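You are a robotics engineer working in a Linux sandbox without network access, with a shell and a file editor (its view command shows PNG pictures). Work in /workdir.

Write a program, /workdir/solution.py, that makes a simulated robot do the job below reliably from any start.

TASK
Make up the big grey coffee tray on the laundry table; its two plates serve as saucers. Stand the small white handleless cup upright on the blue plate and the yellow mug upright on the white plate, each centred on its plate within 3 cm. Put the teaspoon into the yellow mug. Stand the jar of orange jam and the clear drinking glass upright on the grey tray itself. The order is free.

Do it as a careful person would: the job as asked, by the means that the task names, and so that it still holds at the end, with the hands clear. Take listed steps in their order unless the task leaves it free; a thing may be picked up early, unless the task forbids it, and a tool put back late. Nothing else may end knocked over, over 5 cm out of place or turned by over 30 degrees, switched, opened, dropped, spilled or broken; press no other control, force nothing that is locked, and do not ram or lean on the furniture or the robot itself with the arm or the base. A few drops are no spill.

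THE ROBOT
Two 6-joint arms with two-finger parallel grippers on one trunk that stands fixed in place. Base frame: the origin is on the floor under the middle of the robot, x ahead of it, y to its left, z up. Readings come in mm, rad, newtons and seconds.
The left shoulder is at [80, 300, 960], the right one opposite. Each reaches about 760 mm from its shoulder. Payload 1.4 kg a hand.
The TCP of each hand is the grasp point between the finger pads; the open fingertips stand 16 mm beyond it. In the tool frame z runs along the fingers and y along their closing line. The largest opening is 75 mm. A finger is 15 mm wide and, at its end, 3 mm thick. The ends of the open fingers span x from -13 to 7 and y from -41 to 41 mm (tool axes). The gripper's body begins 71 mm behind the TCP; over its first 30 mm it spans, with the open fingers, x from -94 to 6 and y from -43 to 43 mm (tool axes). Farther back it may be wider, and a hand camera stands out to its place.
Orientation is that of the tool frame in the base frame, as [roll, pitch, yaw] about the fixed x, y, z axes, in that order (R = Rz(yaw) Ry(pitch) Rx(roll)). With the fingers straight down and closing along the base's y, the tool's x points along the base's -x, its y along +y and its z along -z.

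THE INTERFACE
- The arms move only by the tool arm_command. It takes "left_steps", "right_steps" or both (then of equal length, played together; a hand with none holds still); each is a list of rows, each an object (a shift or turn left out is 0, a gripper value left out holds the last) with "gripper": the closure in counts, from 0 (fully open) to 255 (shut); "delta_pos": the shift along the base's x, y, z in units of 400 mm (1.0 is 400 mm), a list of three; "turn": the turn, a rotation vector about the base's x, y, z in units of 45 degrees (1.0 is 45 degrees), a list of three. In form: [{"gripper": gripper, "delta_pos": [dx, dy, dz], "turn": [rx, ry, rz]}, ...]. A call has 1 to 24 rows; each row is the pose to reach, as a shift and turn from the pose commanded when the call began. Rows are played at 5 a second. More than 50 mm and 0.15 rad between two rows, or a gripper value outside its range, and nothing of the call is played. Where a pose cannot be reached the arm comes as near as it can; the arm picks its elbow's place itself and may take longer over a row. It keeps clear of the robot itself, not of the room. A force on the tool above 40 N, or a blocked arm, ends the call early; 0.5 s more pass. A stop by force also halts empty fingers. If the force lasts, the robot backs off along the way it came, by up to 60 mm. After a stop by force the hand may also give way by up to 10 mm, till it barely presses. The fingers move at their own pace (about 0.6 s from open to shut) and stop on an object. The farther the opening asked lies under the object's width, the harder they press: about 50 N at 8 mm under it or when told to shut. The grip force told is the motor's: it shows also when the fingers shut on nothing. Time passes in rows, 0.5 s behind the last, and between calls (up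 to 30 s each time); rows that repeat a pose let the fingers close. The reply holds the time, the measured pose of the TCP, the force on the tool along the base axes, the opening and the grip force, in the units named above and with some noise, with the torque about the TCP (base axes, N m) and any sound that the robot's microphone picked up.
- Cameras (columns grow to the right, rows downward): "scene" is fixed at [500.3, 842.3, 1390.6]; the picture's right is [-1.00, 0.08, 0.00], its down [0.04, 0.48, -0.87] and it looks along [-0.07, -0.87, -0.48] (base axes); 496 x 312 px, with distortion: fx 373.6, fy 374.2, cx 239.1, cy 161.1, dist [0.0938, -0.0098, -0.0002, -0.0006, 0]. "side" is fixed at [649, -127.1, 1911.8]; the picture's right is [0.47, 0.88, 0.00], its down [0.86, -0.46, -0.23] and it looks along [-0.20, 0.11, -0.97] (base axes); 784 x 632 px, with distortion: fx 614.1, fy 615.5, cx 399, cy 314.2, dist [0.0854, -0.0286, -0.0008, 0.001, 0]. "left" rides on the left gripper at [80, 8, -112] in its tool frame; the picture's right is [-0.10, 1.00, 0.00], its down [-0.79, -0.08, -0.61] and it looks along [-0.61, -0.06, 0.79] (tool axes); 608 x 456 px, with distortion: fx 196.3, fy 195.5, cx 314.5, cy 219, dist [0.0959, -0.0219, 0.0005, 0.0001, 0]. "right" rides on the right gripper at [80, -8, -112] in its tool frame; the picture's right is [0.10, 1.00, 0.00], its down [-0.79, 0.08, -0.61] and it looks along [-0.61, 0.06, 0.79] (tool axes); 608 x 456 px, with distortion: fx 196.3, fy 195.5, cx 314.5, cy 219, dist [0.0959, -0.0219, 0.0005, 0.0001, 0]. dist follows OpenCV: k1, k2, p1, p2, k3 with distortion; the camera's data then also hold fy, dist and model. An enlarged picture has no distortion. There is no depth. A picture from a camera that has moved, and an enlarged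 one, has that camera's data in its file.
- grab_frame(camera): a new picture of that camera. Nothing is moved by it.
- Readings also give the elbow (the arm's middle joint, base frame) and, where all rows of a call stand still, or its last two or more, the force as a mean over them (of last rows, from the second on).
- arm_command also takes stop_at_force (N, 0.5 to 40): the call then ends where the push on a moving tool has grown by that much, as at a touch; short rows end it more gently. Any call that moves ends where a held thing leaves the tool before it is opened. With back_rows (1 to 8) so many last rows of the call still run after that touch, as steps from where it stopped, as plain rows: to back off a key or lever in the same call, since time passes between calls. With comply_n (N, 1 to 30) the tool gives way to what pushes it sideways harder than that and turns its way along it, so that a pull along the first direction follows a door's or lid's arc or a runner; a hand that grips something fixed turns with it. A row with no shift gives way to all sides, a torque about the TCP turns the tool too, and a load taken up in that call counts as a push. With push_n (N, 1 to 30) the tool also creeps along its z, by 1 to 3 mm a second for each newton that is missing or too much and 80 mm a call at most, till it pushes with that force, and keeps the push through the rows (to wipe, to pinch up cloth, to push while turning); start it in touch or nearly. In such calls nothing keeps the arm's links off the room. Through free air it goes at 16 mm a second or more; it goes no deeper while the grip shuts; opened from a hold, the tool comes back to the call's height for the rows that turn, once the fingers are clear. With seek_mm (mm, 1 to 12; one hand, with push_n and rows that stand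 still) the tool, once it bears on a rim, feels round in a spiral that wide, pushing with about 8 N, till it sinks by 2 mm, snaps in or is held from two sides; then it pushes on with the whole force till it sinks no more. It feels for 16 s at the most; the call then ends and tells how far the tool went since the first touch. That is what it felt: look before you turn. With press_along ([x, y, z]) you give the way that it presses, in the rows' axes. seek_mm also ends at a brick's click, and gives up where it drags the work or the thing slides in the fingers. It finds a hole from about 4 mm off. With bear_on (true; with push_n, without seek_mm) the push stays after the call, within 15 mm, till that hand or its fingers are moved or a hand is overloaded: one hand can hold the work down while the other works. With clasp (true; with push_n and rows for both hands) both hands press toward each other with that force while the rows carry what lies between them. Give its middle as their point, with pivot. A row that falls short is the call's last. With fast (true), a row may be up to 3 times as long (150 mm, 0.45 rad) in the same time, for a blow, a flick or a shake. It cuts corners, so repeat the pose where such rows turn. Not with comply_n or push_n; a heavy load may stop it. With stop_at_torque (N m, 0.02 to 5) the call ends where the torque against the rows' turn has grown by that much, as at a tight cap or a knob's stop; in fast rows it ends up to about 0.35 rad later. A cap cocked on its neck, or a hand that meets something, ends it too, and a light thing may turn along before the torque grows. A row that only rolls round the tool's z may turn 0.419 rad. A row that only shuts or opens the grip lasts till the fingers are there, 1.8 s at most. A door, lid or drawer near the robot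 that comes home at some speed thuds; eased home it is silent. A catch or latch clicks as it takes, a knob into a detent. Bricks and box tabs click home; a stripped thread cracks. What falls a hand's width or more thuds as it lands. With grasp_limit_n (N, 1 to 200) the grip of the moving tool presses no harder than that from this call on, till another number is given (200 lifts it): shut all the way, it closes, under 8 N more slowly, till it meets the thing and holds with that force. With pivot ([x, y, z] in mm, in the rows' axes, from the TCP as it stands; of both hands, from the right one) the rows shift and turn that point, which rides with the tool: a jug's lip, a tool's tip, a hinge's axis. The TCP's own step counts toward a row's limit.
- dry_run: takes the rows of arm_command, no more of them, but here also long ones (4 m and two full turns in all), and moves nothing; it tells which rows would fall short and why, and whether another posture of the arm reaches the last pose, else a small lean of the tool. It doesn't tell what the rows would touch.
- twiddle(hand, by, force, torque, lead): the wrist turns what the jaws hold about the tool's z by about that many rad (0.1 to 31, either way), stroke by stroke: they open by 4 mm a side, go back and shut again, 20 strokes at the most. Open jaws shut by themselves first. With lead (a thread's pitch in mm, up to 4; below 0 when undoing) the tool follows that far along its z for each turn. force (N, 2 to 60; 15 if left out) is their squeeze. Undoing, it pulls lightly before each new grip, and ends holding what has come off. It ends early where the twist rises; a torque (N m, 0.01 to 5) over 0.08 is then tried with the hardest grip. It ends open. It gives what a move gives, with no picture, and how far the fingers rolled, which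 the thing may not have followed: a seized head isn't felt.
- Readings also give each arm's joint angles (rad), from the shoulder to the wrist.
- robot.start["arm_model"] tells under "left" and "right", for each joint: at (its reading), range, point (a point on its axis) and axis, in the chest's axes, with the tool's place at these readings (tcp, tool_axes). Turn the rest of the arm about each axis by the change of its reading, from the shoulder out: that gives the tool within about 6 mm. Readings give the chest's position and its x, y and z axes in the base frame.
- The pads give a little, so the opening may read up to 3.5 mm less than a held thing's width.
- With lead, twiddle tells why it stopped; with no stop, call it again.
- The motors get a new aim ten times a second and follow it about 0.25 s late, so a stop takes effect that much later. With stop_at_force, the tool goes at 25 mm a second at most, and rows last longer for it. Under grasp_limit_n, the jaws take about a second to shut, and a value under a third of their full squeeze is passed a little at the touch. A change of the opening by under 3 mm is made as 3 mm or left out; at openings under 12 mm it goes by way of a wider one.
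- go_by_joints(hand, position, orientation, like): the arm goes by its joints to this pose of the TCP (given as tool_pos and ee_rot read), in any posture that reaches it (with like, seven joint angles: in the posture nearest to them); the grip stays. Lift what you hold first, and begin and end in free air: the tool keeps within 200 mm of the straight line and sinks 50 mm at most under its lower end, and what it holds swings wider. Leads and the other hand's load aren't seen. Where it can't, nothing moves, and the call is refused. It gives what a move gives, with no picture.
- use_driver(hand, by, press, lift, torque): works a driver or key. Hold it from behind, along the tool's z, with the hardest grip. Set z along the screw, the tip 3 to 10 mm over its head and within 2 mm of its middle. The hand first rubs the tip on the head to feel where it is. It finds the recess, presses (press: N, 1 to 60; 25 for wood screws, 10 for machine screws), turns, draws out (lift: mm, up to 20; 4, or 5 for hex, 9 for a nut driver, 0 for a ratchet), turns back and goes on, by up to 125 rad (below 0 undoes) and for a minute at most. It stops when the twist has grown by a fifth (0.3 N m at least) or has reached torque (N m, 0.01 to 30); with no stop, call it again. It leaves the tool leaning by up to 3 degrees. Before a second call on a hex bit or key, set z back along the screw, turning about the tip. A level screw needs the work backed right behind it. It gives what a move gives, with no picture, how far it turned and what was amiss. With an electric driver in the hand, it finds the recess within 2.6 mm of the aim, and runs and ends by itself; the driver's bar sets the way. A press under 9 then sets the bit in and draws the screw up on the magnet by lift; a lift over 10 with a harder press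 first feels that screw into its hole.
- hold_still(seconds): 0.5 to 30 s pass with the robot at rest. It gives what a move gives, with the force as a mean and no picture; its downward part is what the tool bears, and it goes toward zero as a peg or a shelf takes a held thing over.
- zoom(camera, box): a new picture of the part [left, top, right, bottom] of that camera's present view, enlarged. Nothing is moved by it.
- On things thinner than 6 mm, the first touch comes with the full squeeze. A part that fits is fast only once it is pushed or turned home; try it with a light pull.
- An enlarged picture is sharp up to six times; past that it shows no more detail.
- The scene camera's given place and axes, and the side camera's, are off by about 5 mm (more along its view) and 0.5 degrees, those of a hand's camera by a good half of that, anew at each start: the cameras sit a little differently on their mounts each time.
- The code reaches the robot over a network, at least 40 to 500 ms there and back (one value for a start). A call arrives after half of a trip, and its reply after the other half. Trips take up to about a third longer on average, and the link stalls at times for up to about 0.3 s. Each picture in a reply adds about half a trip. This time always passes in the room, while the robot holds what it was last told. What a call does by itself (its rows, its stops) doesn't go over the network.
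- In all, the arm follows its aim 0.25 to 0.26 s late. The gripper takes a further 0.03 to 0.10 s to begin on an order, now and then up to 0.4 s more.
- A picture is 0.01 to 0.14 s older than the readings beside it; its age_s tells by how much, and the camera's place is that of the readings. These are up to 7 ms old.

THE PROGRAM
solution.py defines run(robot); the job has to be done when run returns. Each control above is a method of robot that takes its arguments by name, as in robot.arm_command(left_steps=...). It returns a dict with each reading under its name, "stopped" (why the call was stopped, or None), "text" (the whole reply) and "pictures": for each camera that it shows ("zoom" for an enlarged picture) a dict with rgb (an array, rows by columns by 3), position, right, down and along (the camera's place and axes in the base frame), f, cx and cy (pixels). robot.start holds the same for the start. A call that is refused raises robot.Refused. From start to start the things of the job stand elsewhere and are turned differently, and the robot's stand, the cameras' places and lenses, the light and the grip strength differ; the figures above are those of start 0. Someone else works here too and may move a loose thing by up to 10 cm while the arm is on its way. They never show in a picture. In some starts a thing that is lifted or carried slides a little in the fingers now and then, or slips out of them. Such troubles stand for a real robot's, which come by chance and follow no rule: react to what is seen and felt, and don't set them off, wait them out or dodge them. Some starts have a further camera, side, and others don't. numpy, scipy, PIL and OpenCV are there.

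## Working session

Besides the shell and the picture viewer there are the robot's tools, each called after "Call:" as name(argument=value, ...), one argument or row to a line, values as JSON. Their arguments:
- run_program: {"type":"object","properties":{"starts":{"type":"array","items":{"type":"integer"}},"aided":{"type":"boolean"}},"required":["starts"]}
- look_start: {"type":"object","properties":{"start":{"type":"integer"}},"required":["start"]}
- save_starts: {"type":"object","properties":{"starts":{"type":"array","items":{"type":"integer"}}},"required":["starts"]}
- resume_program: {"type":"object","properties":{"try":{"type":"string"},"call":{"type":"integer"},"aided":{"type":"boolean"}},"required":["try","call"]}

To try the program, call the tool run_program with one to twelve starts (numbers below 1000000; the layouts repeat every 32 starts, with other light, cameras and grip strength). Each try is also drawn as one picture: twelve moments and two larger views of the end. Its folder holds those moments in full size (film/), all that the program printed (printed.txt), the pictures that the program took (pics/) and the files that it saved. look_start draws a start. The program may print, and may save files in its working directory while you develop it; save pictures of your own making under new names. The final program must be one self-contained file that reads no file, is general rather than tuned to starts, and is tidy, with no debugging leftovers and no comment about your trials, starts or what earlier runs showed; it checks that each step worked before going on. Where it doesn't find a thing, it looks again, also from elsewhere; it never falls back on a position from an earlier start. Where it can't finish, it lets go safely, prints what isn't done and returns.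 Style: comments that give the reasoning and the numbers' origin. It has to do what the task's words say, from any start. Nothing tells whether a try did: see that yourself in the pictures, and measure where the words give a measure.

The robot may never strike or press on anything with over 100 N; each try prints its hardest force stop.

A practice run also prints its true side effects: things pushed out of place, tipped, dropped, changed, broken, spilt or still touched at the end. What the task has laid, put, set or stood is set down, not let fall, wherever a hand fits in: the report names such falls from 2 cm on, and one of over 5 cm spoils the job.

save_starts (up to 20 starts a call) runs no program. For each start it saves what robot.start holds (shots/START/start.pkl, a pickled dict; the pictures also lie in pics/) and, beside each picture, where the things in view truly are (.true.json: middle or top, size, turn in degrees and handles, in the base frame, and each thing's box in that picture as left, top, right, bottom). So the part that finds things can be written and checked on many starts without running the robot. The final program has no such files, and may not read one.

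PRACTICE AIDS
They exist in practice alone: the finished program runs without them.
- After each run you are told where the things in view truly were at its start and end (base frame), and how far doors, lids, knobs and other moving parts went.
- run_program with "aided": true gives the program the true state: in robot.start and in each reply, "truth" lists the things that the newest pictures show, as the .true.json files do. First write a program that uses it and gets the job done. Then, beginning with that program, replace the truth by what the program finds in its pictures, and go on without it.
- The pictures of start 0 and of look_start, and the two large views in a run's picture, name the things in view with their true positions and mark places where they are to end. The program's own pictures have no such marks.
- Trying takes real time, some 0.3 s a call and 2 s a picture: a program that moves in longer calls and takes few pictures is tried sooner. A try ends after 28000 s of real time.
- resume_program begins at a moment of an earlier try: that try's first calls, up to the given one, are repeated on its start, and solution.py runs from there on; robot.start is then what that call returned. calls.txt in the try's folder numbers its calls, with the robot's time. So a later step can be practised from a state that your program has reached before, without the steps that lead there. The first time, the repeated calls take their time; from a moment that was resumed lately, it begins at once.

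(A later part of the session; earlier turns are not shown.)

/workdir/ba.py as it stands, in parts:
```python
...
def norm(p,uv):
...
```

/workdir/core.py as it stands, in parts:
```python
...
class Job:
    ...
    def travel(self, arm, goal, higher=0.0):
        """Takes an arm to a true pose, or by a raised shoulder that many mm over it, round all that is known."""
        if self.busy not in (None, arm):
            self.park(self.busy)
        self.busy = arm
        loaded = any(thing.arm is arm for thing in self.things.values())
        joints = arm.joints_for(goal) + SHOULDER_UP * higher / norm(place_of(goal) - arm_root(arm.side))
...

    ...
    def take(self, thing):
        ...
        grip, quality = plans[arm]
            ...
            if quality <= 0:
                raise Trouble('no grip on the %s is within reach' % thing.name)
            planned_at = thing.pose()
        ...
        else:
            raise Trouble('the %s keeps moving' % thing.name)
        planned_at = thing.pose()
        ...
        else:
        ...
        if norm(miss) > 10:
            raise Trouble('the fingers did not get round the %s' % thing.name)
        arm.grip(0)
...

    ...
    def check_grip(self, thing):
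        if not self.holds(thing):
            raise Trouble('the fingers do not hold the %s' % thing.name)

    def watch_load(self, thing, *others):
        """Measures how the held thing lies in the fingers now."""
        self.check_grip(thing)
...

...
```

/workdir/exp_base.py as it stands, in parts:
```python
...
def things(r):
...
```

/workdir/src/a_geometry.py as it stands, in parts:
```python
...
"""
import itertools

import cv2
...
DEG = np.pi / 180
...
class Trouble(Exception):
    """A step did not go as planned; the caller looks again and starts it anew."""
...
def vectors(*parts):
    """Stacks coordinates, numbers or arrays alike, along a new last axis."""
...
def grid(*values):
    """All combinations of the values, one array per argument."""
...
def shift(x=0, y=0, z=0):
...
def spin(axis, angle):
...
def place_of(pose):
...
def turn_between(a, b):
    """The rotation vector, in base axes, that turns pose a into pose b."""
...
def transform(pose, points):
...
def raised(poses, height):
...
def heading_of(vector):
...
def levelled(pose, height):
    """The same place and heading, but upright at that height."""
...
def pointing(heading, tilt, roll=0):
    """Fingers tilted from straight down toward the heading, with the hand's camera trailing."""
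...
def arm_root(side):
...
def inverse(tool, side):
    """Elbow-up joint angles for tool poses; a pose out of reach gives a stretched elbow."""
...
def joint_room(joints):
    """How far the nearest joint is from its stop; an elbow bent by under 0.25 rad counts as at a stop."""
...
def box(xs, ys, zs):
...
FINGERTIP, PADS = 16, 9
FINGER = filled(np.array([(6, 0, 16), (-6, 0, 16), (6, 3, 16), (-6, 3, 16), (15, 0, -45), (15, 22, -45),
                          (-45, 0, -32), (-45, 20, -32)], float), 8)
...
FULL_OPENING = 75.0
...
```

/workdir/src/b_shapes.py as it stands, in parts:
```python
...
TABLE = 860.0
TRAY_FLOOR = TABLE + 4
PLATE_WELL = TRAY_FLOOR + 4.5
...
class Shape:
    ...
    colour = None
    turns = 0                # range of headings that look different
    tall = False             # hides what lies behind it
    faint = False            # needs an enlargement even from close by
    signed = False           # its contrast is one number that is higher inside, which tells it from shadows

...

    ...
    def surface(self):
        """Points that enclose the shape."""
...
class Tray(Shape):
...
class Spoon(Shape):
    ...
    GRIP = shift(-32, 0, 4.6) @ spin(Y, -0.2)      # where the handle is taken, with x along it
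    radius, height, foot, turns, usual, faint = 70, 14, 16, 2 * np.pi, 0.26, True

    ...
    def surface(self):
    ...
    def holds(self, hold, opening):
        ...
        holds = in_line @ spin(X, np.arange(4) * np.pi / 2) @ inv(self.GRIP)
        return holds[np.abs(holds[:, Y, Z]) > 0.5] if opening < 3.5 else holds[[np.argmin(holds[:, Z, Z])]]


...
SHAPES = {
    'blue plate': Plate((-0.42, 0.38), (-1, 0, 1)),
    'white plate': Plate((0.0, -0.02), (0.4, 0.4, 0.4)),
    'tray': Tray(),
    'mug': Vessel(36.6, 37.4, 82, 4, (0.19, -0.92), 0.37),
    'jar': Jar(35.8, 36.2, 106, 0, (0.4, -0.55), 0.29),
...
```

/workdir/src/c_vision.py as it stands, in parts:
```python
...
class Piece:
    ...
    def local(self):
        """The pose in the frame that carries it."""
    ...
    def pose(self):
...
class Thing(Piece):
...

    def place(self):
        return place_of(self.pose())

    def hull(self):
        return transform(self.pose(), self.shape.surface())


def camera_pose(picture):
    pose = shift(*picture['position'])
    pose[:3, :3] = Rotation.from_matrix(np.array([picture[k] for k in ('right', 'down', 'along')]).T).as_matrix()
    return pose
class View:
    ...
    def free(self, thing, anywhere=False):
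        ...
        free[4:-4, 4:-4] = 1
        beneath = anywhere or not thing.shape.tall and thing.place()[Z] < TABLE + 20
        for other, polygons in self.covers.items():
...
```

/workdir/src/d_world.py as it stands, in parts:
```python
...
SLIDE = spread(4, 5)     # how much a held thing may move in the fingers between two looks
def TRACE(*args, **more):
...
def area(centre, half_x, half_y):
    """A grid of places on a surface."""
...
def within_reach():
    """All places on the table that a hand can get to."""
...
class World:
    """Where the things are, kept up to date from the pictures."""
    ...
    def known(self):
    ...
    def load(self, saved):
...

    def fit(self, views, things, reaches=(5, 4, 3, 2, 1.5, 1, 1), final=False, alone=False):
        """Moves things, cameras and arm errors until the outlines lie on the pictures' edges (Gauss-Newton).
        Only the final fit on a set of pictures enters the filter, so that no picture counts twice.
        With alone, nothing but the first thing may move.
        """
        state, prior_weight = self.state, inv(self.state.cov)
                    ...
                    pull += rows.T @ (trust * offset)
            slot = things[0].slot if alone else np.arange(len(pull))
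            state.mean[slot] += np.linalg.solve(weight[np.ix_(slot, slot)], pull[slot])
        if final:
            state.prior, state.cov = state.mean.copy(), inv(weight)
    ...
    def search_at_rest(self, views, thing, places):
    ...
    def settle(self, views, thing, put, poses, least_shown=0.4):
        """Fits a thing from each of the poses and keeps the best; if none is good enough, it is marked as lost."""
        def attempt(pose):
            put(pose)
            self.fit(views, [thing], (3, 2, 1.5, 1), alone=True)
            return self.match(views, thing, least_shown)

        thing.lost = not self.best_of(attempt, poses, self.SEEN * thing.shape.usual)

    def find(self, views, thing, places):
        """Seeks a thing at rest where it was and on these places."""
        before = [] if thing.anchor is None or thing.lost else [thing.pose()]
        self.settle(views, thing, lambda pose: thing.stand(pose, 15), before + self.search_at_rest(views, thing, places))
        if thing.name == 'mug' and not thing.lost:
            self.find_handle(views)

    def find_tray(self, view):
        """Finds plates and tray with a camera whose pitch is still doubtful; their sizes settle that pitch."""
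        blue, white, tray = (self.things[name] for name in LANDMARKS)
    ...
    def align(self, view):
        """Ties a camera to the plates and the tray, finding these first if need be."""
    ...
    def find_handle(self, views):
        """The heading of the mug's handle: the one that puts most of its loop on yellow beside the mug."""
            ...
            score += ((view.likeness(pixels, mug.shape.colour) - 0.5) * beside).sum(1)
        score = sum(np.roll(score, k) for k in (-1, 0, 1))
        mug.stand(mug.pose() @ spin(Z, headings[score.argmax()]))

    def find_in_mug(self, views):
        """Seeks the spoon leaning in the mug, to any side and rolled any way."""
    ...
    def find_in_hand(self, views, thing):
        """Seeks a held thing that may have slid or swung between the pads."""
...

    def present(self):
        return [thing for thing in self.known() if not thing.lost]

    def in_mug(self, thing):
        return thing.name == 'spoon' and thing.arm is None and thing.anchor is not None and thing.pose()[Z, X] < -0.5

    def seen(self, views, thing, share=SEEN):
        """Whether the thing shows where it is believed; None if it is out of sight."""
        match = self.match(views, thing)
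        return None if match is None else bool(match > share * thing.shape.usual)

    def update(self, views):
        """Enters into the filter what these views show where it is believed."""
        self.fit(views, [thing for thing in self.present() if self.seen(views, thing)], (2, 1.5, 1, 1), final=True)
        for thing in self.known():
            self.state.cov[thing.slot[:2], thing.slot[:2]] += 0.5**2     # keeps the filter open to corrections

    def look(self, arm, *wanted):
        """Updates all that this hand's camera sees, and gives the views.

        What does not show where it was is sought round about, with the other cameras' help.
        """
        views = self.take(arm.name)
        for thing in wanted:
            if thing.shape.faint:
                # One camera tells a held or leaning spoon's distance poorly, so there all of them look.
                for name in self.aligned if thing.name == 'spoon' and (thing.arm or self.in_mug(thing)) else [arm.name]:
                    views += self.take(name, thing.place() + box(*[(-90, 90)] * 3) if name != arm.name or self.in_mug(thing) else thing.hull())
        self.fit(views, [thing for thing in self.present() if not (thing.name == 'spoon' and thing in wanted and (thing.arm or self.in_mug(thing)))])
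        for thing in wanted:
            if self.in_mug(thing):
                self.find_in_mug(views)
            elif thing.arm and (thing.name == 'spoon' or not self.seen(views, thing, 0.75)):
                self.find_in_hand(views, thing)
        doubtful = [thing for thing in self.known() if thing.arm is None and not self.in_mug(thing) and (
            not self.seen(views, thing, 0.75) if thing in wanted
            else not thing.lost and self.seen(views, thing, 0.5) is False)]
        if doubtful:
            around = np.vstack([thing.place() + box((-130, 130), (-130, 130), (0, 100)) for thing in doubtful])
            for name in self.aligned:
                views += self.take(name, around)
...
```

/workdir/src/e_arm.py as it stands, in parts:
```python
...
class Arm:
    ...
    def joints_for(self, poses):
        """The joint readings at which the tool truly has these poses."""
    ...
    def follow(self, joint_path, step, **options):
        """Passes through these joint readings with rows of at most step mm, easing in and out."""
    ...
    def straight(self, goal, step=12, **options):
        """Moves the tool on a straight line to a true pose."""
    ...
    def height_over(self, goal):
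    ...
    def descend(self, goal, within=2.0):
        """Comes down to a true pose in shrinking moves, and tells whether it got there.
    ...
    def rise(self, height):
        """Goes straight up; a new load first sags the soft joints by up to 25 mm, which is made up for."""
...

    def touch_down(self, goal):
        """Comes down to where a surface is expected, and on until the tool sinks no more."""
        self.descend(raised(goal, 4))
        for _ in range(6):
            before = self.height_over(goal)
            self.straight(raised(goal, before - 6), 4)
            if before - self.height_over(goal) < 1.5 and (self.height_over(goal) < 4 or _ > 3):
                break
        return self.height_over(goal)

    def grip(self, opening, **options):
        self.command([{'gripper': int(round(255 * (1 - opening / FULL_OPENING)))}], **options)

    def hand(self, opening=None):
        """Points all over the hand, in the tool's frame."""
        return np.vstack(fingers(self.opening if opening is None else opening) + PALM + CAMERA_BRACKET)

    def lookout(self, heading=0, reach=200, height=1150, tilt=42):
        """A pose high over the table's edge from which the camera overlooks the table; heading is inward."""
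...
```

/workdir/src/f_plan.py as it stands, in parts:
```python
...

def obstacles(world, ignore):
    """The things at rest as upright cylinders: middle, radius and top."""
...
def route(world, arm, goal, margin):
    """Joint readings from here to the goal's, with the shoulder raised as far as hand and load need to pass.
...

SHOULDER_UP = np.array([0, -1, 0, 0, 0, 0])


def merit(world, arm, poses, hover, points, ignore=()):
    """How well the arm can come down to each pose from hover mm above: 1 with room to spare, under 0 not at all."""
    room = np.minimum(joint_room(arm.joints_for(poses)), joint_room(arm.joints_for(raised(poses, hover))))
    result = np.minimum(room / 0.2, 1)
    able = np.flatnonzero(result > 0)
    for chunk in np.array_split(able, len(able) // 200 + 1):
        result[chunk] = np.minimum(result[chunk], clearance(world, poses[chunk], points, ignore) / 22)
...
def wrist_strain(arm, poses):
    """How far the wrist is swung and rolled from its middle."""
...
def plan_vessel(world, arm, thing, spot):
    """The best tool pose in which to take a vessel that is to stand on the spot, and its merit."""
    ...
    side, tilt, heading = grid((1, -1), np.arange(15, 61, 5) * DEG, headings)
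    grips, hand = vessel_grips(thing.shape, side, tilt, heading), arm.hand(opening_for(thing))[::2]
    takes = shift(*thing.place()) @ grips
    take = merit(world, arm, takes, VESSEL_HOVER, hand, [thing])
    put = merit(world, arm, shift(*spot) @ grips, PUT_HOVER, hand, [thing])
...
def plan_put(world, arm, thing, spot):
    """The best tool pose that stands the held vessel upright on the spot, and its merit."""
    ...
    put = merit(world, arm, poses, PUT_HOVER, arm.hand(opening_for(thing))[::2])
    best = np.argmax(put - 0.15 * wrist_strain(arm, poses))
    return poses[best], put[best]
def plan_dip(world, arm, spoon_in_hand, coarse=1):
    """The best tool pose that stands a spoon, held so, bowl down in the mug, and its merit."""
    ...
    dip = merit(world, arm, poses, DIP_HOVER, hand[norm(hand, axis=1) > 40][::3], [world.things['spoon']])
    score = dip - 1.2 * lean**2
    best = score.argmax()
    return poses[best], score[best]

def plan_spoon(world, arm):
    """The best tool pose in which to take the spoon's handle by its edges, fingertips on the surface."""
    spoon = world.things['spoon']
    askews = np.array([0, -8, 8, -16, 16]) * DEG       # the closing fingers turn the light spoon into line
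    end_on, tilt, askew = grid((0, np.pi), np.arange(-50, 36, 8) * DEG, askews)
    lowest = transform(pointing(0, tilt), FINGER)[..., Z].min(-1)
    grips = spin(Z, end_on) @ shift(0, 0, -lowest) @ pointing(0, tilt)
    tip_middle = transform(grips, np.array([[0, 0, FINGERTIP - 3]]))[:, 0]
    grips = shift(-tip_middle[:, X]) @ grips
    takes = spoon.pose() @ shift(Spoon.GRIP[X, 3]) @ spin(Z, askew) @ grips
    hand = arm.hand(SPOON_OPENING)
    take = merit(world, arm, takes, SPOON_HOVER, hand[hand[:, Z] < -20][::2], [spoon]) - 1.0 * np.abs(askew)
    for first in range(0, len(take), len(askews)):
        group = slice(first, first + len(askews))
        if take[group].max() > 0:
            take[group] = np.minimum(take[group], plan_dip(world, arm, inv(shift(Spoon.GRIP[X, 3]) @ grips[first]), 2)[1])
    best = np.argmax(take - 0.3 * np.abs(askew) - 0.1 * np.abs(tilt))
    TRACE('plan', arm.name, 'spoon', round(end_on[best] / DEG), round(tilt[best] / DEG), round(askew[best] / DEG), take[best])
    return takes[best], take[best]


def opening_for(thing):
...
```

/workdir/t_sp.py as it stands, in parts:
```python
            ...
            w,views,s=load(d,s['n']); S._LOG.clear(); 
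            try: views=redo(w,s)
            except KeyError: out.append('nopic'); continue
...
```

View /workdir/v/a.png

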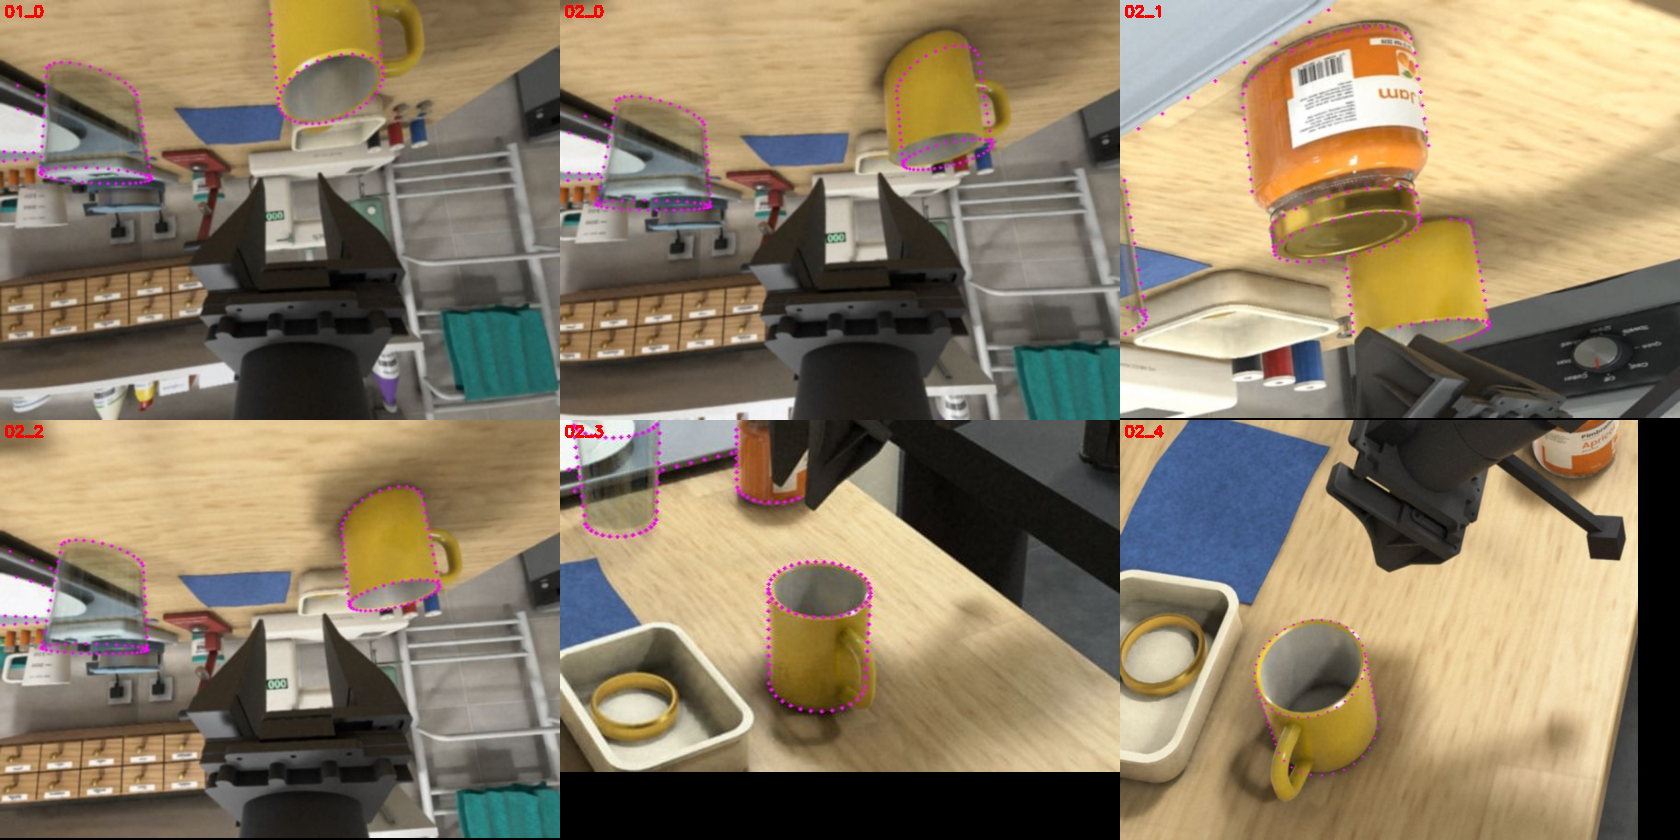

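```bash
cd /workdir && python3 - <<'E'
p='/workdir/src/b_shapes.py'; s=open(p).read()
s=s.replace('''    turns = 0                # range of headings that look different
''','''    turns = 0                # range of headings that look different
    rests = [np.eye(4)]      # the ways it can rest on a level surface
''')
s=s.replace('''    radius, height, foot, turns, usual, faint = 70''','''    # Face down it rocks on its neck, toward the handle's end or the tip.
    rests = [np.eye(4)] + [shift(16) @ spin(Y, rock) @ spin(X, np.pi) @ shift(-16, 0, -13.4) for rock in (-0.12, 0.08)]
    radius, height, foot, turns, usual, faint = 70''')
s=s.replace("return holds[np.abs(holds[:, Y, Z]) > 0.5] if opening < 3.5 else holds[[np.argmin(holds[:, Z, Z])]]","return holds[(np.abs(holds[:, Y, Z]) > 0.5) == (opening < 3.5)]")
open(p,'w').write(s)

p='/workdir/src/c_vision.py'; s=open(p).read()
s=s.replace("beneath = anywhere or not thing.shape.tall and thing.place()[Z] < TABLE + 20","beneath = anywhere or not (thing.shape.tall or thing.arm or thing.place()[Z] > TABLE + 30)")
s=s.replace('''    def place(self):
        return place_of(self.pose())
''','''    def place(self):
        return place_of(self.pose())

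    def missing(self):
        return self.anchor is None or self.lost

    def leans(self):
        """Whether it stands on end by itself, as the spoon does in the mug."""
        return self.anchor is not None and self.arm is None and self.pose()[Z, X] < -0.5
''')
open(p,'w').write(s)

p='/workdir/src/d_world.py'; s=open(p).read()
s=s.replace("reaches=(5, 4, 3, 2, 1.5, 1, 1), final=False, alone=False","reaches=(5, 4, 3, 2, 1.5, 1, 1), final=False")
s=s.replace("        With alone, nothing but the first thing may move.\n","")
s=s.replace('''            slot = things[0].slot if alone else np.arange(len(pull))
            state.mean[slot] += np.linalg.solve(weight[np.ix_(slot, slot)], pull[slot])
''','''            state.mean += np.linalg.solve(weight, pull)
''')
s=s.replace('''        def attempt(pose):
            put(pose)
            self.fit(views, [thing], (3, 2, 1.5, 1), alone=True)
            return self.match(views, thing, least_shown)
''','''        others = [other for other in self.present() if other is not thing and self.seen(views, other)]

        def attempt(pose):
            put(pose)
            self.fit(views, others + [thing], (4, 3, 2, 1.5, 1))
            return self.match(views, thing, least_shown)
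''')
a=s.index('    def find(self'); b=s.index('    def find_tray(self')
s=s[:a]+'''    def find(self, views, thing, places):
        """Seeks a thing at rest where it was and on these places."""
        poses = [] if thing.missing() or thing.leans() else [thing.pose()]
        poses += [pose @ rest for pose in self.search_at_rest(views, thing, places) for rest in thing.shape.rests]
        self.settle(views, thing, lambda pose: thing.stand(pose, 15), poses)
        if thing.name == 'mug' and not thing.lost:
            self.find_handle(views)

'''+s[b:]
s=s.replace("        score = sum(np.roll(score, k) for k in (-1, 0, 1))\n        mug.stand(mug.pose() @ spin(Z, headings[score.argmax()]))","        score = sum(np.roll(score, k) for k in (-1, 0, 1))\n        mug.stand(mug.pose() @ spin(Z, headings[score.argmax()]))")
a=s.index('    def present(self')
s=s[:a]+'''    def present(self):
        return [thing for thing in self.things.values() if not thing.missing()]

    def seen(self, views, thing, share=SEEN):
        """Whether the thing shows where it is believed; None if it is out of sight."""
        match = self.match(views, thing)
        return None if match is None else bool(match > share * thing.shape.usual)

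    def update(self, views):
        """Enters into the filter what these views show where it is believed."""
        self.fit(views, [thing for thing in self.present() if self.seen(views, thing)], (2, 1.5, 1, 1), final=True)
        for thing in self.known():
            self.state.cov[thing.slot[:2], thing.slot[:2]] += 0.5**2     # keeps the filter open to corrections

    def take_all(self, around):
        return [view for name in self.aligned for view in self.take(name, around)]

    def glance(self, arm, wanted):
        """The pictures that it takes to check these things from this hand."""
        views = self.take(arm.name)
        for thing in wanted:
            if thing.name == 'spoon' and (thing.arm or thing.leans()):     # one camera tells its swing poorly
                views += self.take_all(thing.place() + box(*[(-85, 85)] * 3))
            elif thing.shape.faint:
                views += self.take(arm.name, thing.hull())
        return views

    def look(self, arm, *wanted):
        """Updates all that this hand's camera sees.

        What does not show where it was is sought round about, with the other cameras' help.
        """
        views = self.glance(arm, wanted)
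        self.fit(views, self.present())
        doubtful = [thing for thing in self.present() if not (thing.arm or thing.leans()) and (
            not self.seen(views, thing, 0.75) if thing in wanted else self.seen(views, thing, 0.5) is False)]
        if doubtful:
            # Things may be moved by 10 cm, and may still have been on their way: all pictures are taken anew.
            views = self.take_all(np.vstack([thing.place() + box((-130, 130), (-130, 130), (0, 100)) for thing in doubtful]))
            views += self.glance(arm, wanted)
            self.fit(views, self.present())
            for thing in doubtful:
                if not self.seen(views, thing, 0.8):
                    self.find(views, thing, area(thing.place(), 126, 126))
                    self.fit(views, self.present(), self.WIDE_FIT)
        for thing in wanted:
            if thing.leans():
                self.find_in_mug(views)
            elif thing.arm:
                thing.lost = False
                if thing.name == 'spoon' or not self.seen(views, thing, 0.75):
                    self.find_in_hand(views, thing)
        self.update(views)
        TRACE('look', self, views, arm)

    def survey(self):
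        """With all cameras, from where the hands are now: checks every thing and seeks those that are missing."""
        whole = {name: self.take(name)[0] for name in self.cameras}
        for name in 2 * list(whole):      # a camera that misses the tray at first may find it by another's hint
            if name not in self.aligned and self.align(whole[name]):
                self.aligned.append(name)
        if not self.aligned:
            return
        views, tray = [whole[name] for name in self.aligned], self.things['tray'].place()
        for name in self.aligned:
            for side in (1, 0, -1):       # the table left of the tray, the tray, and the table right of it
                if not (side and name in self.arms and self.arms[name].side != side):
                    views += self.take(name, tray + box((-170, 110), np.array([-180, 180]) + 400 * side, (0, 100)))
        self.fit(views, self.present(), self.WIDE_FIT[2:])
        for thing in self.things.values():
            if thing.arm is None and (thing.missing() or not self.seen(views, thing, 0.75)):
                searches = [lambda: self.find(views, thing, area(tray, 126, 126) if thing.name == 'tray' else within_reach())]
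                if thing.name == 'spoon' and not self.things['mug'].missing():
                    searches.insert(not thing.leans(), lambda: self.find_in_mug(views))
                for search in searches:
                    search()
                    if not thing.lost:
                        break
        self.update(views)
        TRACE('look', self, views, None)
'''
open(p,'w').write(s)

p='/workdir/src/f_plan.py'; s=open(p).read()
a=s.index('def plan_spoon(')
s=s[:a]+'''def plan_spoon(world, arm):
    """The best tool pose in which to take the spoon's handle by its edges, fingertips on the surface, and its merit."""
    spoon = world.things['spoon']
    askews = np.array([0, -8, 8, -16, 16]) * DEG       # the closing fingers turn the light spoon into line
    end_on, tilt, askew = grid((0, np.pi), np.arange(-50, 36, 8) * DEG, askews)
    lowest = transform(pointing(0, tilt), FINGER)[..., Z].min(-1)
    grips = spin(Z, end_on) @ shift(0, 0, -lowest) @ pointing(0, tilt)
    tip_middle = transform(grips, np.array([[0, 0, FINGERTIP - 3]]))[:, 0]
    under_handle = levelled(spoon.pose() @ Spoon.GRIP, spoon.hull()[:, Z].min())
    takes = under_handle @ spin(Z, askew) @ shift(-tip_middle[:, X]) @ grips
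    hand = arm.hand(OPENING['spoon'])
    take = merit(world, arm, takes, HOVER, hand[hand[:, Z] < -20][::2], [spoon]) - np.abs(askew)
    for first in range(0, len(take), len(askews)):
        group = slice(first, first + len(askews))
        if take[group].max() > 0:
            take[group] = np.minimum(take[group], plan_dip(world, arm, inv(takes[first]) @ spoon.pose(), 2)[1])
    best = np.argmax(np.where(take > 0, take * (1 - 0.3 * np.abs(askew) - 0.1 * np.abs(tilt)), take))
    TRACE('plan', arm.name, 'spoon', round(end_on[best] / DEG), round(tilt[best] / DEG), round(askew[best] / DEG), take[best])
    return takes[best], take[best]
'''
s=s.replace("opening_for(thing)","OPENING[thing.name]").replace("VESSEL_HOVER","HOVER")
s=s.replace("\n\nSHOULDER_UP = np.array([0, -1, 0, 0, 0, 0])\n","")
s=s.replace('''def obstacles(world''','''SHOULDER_UP = np.array([0, -1, 0, 0, 0, 0])
# A wall gets 20 mm of play on either side and the handle 12 mm; the jar's lid leaves 8 mm.
OPENING = {'mug': 44.0, 'cup': 44.0, 'glass': 44.0, 'spoon': 32.0, 'jar': FULL_OPENING}
# Heights over a pose from which it is approached: the fingers clear a rim by 20 mm, a load clears
# a plate's rim by as much, and the spoon's tip the mug's.
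HOVER, PUT_HOVER, DIP_HOVER = 45.0, 35.0, 95.0


def obstacles(world''')
s=s.replace('''    score = dip - 1.2 * lean**2
''','''    score = np.where(dip > 0, dip * (1 - 1.5 * lean**2), dip)
''')
s=s.replace("    best = np.argmax(put - 0.15 * wrist_strain(arm, poses))","    best = np.argmax(np.where(put > 0, put * (1 - 0.15 * wrist_strain(arm, poses)), put))")
open(p,'w').write(s)

p='/workdir/src/e_arm.py'; s=open(p).read()
a=s.index('    def touch_down(self'); b=s.index('    def grip(self')
s=s[:a]+'''    def touch_down(self, goal):
        """Comes down to where a surface is expected, and on until the tool sinks no more.

        The joints are too soft for a touch to show in the force. While still high, a standstill may be
        mere friction, so it counts only after the command has gone well on.
        """
        self.descend(raised(goal, 4))
        for push in range(6):
            before = self.height_over(goal)
            self.straight(raised(goal, before - 6), 4)
            if before - self.height_over(goal) < 1.5 and (self.height_over(goal) < 4 or push > 3):
                break
        TRACE('touch', self.height_over(goal))

'''+s[b:]
s=s.replace("    def lookout(self, heading=0, reach=200, height=1150, tilt=42):","    def lookout(self, heading, reach, height, tilt):")
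open(p,'w').write(s)
E
cat > src/g_job.py <<'E'


# ------------------------------------------------------------------------------------------------ the job

# The mug goes first, while the front of the tray is empty; the spoon has to leave that front before
# the jar and the glass stand there.
GOALS = {'mug': 'white plate', 'cup': 'blue plate', 'spoon': 'mug', 'jar': 'tray', 'glass': 'tray'}
TRIES = 5
# Poses to overlook the table from: heading (degrees inward), reach, height and tilt. The first is where an
# idle arm waits, out of the other's way; the others look more steeply, inward and outward.
LOOKOUTS = (6, 200, 1150, 42), (28, 300, 1130, 30), (-20, 300, 1130, 30)


class Job:
    def __init__(self, robot):
        self.robot, self.world = robot, World(robot)
        self.things, self.arms = self.world.things, self.world.arms
        self.busy = None       # the arm that is out over the table
        self.origin = None     # the tool's pose and the surface's height where the held thing was taken

    def held(self):
        return next((thing for thing in self.things.values() if thing.arm), None)

    # ---- getting about and looking

    def travel(self, arm, goal, higher=0.0):
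        """Takes an arm to a true pose, or by a raised shoulder that many mm over it, round all that is known."""
        if self.busy not in (None, arm):
            self.park(self.busy)
        self.busy = arm
        joints = arm.joints_for(goal) + SHOULDER_UP * higher / norm(place_of(goal) - arm_root(arm.side))
        arm.follow(route(self.world, arm, joints, 20), 22 if self.held() else 40)

    def park(self, arm, lookout=LOOKOUTS[0]):
        self.travel(arm, arm.lookout(*lookout))
        self.busy = None

    def begin(self):
        for arm in self.arms.values():
            # The hand may stand between things, so it first goes straight up; up there it has to tilt.
            start = arm.pose()
            heading = heading_of(place_of(start) - arm_root(arm.side))
            lifted = raised(start, 155)
            lifted[:3, :3] = (spin(Z, heading) @ spin(Y, -30 * DEG) @ spin(Z, -heading) @ start)[:3, :3]
            arm.straight(lifted, 35)
            self.park(arm)
            views = self.world.take(arm.name, transform(arm.pose(), box((-40, 14), (-45, 45), (-35, 20))))
            self.world.fit(views, [arm.fingers], final=True)

    def overview(self):
        """Checks the whole table with the hands clear, and from elsewhere too as long as something is missing."""
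        if self.busy:
            self.park(self.busy)
        self.world.survey()
        for lookout in LOOKOUTS[1:]:
            if any(thing.missing() for thing in self.things.values()) or not set(self.arms) <= set(self.world.aligned):
                for arm in self.arms.values():
                    self.park(arm, lookout)
                self.world.survey()
                for arm in self.arms.values():
                    self.park(arm)

    def sight(self, arm, *things):
        self.world.look(arm, *things)
        for thing in things:
            if thing.lost:
                raise Trouble('the %s is not seen where it should be' % thing.name)

    # ---- places and grips

    def tray_spot(self, thing, near):
        """A free place on the tray's floor, near that point if there is a choice."""
        tray = self.things['tray']
        inside = vectors(*grid(*(np.arange(-half, half + 1, 5) for half in Tray.FLAT)), 0)
        places = transform(tray.pose(), inside)[:, :2]
        room = (Tray.FLAT - np.abs(inside[:, :2])).min(1) - thing.shape.radius
        taken = list(obstacles(self.world, [thing]))
        if thing.name == 'jar' and not self.is_done('glass'):      # the nearest place is left to the glass
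            taken.append((self.tray_spot(self.things['glass'], near), SHAPES['glass'].radius, np.inf))
        for middle, radius, top in taken:
            gap = norm(places - middle[:2], axis=1) - radius - thing.shape.radius
            room = np.minimum(room, gap if top < TABLE + 40 else gap / 2)      # fingers must fit beside tall things
        return np.r_[places[np.argmax(np.minimum(room, 20) - 0.03 * norm(places - near[:2], axis=1))], TRAY_FLOOR]

    def spot(self, thing, goal, arm):
        """Where the thing is to stand on a plate or the tray; on its way by the tray, where both arms reach."""
        if goal.name != 'tray':
            return np.r_[goal.place()[:2], PLATE_WELL]
        return self.tray_spot(thing, arm_root(arm.side if GOALS[thing.name] == 'tray' else 0))

    def plan(self, thing):
        """The arm, the grip and the goal for a thing; the goal is the tray if no arm reaches both thing and plate."""
        arms = [arm for arm in self.arms.values() if arm.name in self.world.aligned]
        for goal in (self.things[GOALS[thing.name]], self.things['tray']):
            plans = {arm: plan_spoon(self.world, arm) if thing.name == 'spoon'
                     else plan_vessel(self.world, arm, thing, self.spot(thing, goal, arm)) for arm in arms}
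            arm = max(arms, key=lambda arm: plans[arm][1], default=None)
            if arm and plans[arm][1] > 0:
                return arm, plans[arm][0], goal
        raise Trouble('no grip on the %s is within reach' % thing.name)

    # ---- the steps

    def approach(self, thing):
        """Brings an open hand over the thing, and follows it if it is moved meanwhile."""
        for _ in range(4):
            arm, grip, goal = self.plan(thing)
            planned_at = thing.pose()
            arm.grip(OPENING[thing.name])
            # The first look is from over the tallest thing, in case one of them stands in the way by now.
            for higher in (max(TABLE + 150 - HOVER - grip[Z, 3], 10), 0):
                self.travel(arm, raised(thing.moved_since(planned_at) @ grip, HOVER), higher)
                self.sight(arm, thing)
                if norm(thing.place() - place_of(planned_at)) > 12:
                    break
            else:
                return arm, thing.moved_since(planned_at) @ grip, goal
        raise Trouble('the %s keeps moving' % thing.name)

    def take(self, thing):
        """Grips and lifts the thing, and gives the goal that this grip suits."""
        arm, grip, goal = self.approach(thing)
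        planned_at = thing.pose()
        if thing.name == 'spoon':
            arm.touch_down(grip)
        else:
            arm.descend(grip)
        self.sight(arm, thing)
        miss = place_of(inv(arm.pose()) @ thing.moved_since(planned_at) @ grip)
        TRACE('miss', miss)
        if norm(miss) > 10:
            raise Trouble('the fingers did not get round the %s' % thing.name)
        self.origin = arm.pose(), thing.hull()[:, Z].min()
        thing.put(inv(arm.pose()) @ thing.pose(), SLIDE, arm)
        arm.grip(0)
        TRACE('width', thing.name, arm.opening)
        self.feel_load(thing)
        arm.rise(25)
        self.watch_load(thing)
        return goal

    @staticmethod
    def holds(thing):
        """Empty fingers shut to nothing; a wall or the handle holds them 1.5 to 9 mm apart, the lid 60 mm."""
        low, high = (50, 66) if thing.name == 'jar' else (0.7, 16)
        return low < thing.arm.opening < high

    def feel_load(self, thing):
        if not self.holds(thing):
            raise Trouble('the fingers do not hold the %s' % thing.name)

    def watch_load(self, thing, *others):
        """Measures how the held thing lies in the fingers now."""
        self.feel_load(thing)
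        thing.put(thing.local(), SLIDE, thing.arm)
        self.sight(thing.arm, thing, *others)

    def stand(self, thing, goal):
        """Stands the held vessel upright on a plate or the tray."""
        arm = thing.arm
        spot = self.spot(thing, goal, arm)
        for _ in range(4):
            put, quality = plan_put(self.world, arm, thing, spot)
            TRACE('put', spot, quality)
            if quality <= 0:
                raise Trouble('held like this, the %s does not get to its place' % thing.name)
            self.travel(arm, raised(put, PUT_HOVER))
            self.watch_load(thing, *[goal] * (goal.name != 'tray'))
            spot = self.spot(thing, goal, arm)
            if norm(thing.place()[:2] - spot[:2]) < 20 and thing.tilt() < 8 * DEG:
                break
        else:
            raise Trouble('the %s does not come over its place' % thing.name)
        arm.touch_down(levelled(shift(*spot - thing.place()) @ thing.pose(), spot[Z]) @ inv(thing.local()))
        self.watch_load(thing)
        TRACE('stands', thing.place() - spot)
        if thing.hull()[:, Z].min() - spot[Z] > 6 or thing.tilt() > 10 * DEG:
            raise Trouble('the %s does not come to stand' % thing.name)
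        rest = levelled(thing.pose(), spot[Z])
        arm.grip(FULL_OPENING if thing.name == 'jar' else 30)
        thing.stand(rest)
        arm.rise(HOVER)
        self.sight(arm, thing)

    def dip(self, spoon, mug):
        """Stands the held spoon in the mug, bowl down, and lets it lean on the rim."""
        def aim():
            return mug.moved_since(mug_at) @ standing @ inv(spoon.local())

        def tip():
            return transform(spoon.pose(), Spoon.SPINE)[-1] - mug.place()

        arm = spoon.arm
        for _ in range(4):
            dip, quality = plan_dip(self.world, arm, spoon.local())
            TRACE('dip', quality, (dip @ spoon.local())[:3, X], dip[:3, Z])
            if quality <= 0:
                raise Trouble('held like this, the spoon does not get into the mug')
            mug_at, standing = mug.pose(), dip @ spoon.local()
            self.travel(arm, raised(dip, DIP_HOVER))
            self.watch_load(spoon, mug)
            if norm(place_of(aim() - arm.pose())[:2]) < 20 and norm(turn_between(arm.pose(), aim())) < 8 * DEG:
                break
        else:
            raise Trouble('the spoon does not come over the mug')
        arm.descend(raised(aim(), 70))
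        self.watch_load(spoon, mug)
        TRACE('tip', tip())
        if norm(tip()[:2]) > 25:       # the mouth is 33 mm in radius
            raise Trouble('the spoon misses the mug')
        if not arm.descend(raised(aim(), 2), 4):
            raise Trouble('the spoon does not go down into the mug')
        self.feel_load(spoon)
        TRACE('tip', tip())
        rest = spoon.pose()
        arm.grip(OPENING['spoon'])
        spoon.put(rest, SLIDE)
        arm.straight(raised(arm.pose() @ shift(z=-45), 25))      # back off the handle
        self.travel(arm, arm.pose(), 70)
        self.sight(arm, mug, spoon)

    def put_back(self, thing):
        """Sets the held thing down where it came from, with the hand as it was then."""
        arm, (grip, surface) = thing.arm, self.origin
        lowest = transform(grip @ thing.local(), thing.shape.surface())[:, Z].min()
        put = raised(grip, max(surface - lowest, 0))
        self.travel(arm, raised(put, PUT_HOVER))
        arm.touch_down(put)

    def recover(self, keep):
        """After a trouble: gets the hand clear and takes stock. With keep, a thing that is still held stays so."""
        thing = self.held()
        if thing and self.holds(thing):
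            thing.arm.rise(DIP_HOVER / 2 if thing.name == 'spoon' else 25)
            if keep:
                return
            self.put_back(thing)
        if thing:
            thing.arm.grip(OPENING[thing.name])
            thing.stand(levelled(thing.pose(), TABLE))
            thing.lost = True
        if self.busy:
            self.busy.rise(HOVER)
        self.overview()

    # ---- the whole

    def is_done(self, name):
        thing, goal = self.things[name], self.things[GOALS[name]]
        if thing.missing() or goal.missing() or thing.arm:
            return False
        if name == 'spoon':
            return thing.leans()
        if goal.name == 'tray':
            return abs(thing.place()[Z] - TRAY_FLOOR) < 2
        return norm(thing.place()[:2] - goal.place()[:2]) < 20      # 30 mm are allowed

    def next_thing(self, tries):
        for name, goal in GOALS.items():
            if not (self.is_done(name) or tries[name] >= TRIES or self.things[name].missing() or self.things[goal].missing()):
                return self.things[name]
        return None

    def do(self):
        """Works until a look at the whole table shows nothing left that could be tried."""
        tries, goal, mishaps = dict.fromkeys(GOALS, 0), None, 0
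        pending, checked = [self.begin], False
        while mishaps < 5 * TRIES:
            thing, fresh_grip = self.held() or self.next_thing(tries), not self.held()
            try:
                if pending:
                    pending.pop()()
                elif thing:
                    tries[thing.name] += 1
                    checked = False
                    goal = self.take(thing) if fresh_grip else goal
                    (self.dip if thing.name == 'spoon' else self.stand)(thing, goal)
                elif checked:
                    break
                else:
                    self.overview()
                    checked = True
            except (Trouble, self.robot.Refused) as trouble:
                print('Trouble:', trouble)
                TRACE('TROUBLE', trouble)
                mishaps += 1
                pending = [functools.partial(self.recover, keep=fresh_grip)]
        left = [name for name in GOALS if not self.is_done(name)]
        print('Not done: ' + ', '.join('the %s (%s)' % (name, GOALS[name]) for name in left) if left else 'The tray is made up.')


def run(robot):
    Job(robot).do()
E
python3 - <<'E'
p='/workdir/src/a_geometry.py'; s=open(p).read(); s=s.replace("import itertools\n","import functools\nimport itertools\n"); open(p,'w').write(s)
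p='/workdir/src/c_vision.py'; s=open(p).read()
s=s.replace('''    def missing(self):''','''    def tilt(self):
        return np.arccos(min(self.pose()[Z, Z], 1))

    def moved_since(self, pose):
        """The motion that took it from that pose to its present one; a round thing's turn is left out."""
        return self.pose() @ inv(pose) if self.shape.turns else shift(*self.place() - place_of(pose))

    def missing(self):''')
open(p,'w').write(s)
E
sed -i 's/views=redo(w,s)/redo(w,s)/' t_sp.py; python3 build.py dev; python3 - <<'E'
from off import *
w,views,s=load('runs/015_start10',0)
for L in ((6, 200, 1150, 42), (28, 300, 1130, 30), (-20, 300, 1130, 30),(28,320,1120,25),(28,300,1100,20)):
    print(L,[round(float(joint_room(inverse(a.lookout(*L),a.side))),2) for a in w.arms.values()])
for r in Spoon.rests: print(transform(r,Spoon.SPINE[[0,5,10,16,21]])[:,2].round(1))
E
python3 t_sp.py '015_start7' '015_start12' '014_start6'
```

```text
(6, 200, 1150, 42) [0.2, 0.2]
(28, 300, 1130, 30) [0.16, 0.16]
(-20, 300, 1130, 30) [0.16, 0.16]
(28, 320, 1120, 25) [0.08, 0.08]
(28, 300, 1100, 20) [0.07, 0.07]
[ 2.8  5.4 13.4  8.6  9.2]
[ 0.2  2.4  0.   8.4 10.6]
[17.4 11.7  0.   2.4 -0.1]
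015_start7 w1.8 #18 0.97[3,-3,2] #19 0.21![-5,4,6] #20 0.73[2,-3,0] #21 0.93[3,-4,0] #22 0.84[2,-4,0] #23M 0.65[5,-3,0]
015_start12 w1.5 #18 0.99[1,-2,1] #19 1.02[0,-2,0] #20 1.05[0,-1,0] #21 0.99[0,-1,0] #22 0.96[1,-1,1] #23 0.95[0,-2,0]
014_start6 w6.8 #18 0.89[-1,0,2] #19 0.72[-1,0,-2] #20 0.76[-1,0,-1] #21 0.78[0,0,-2] #22M 0.95[-1,-2,0]
```

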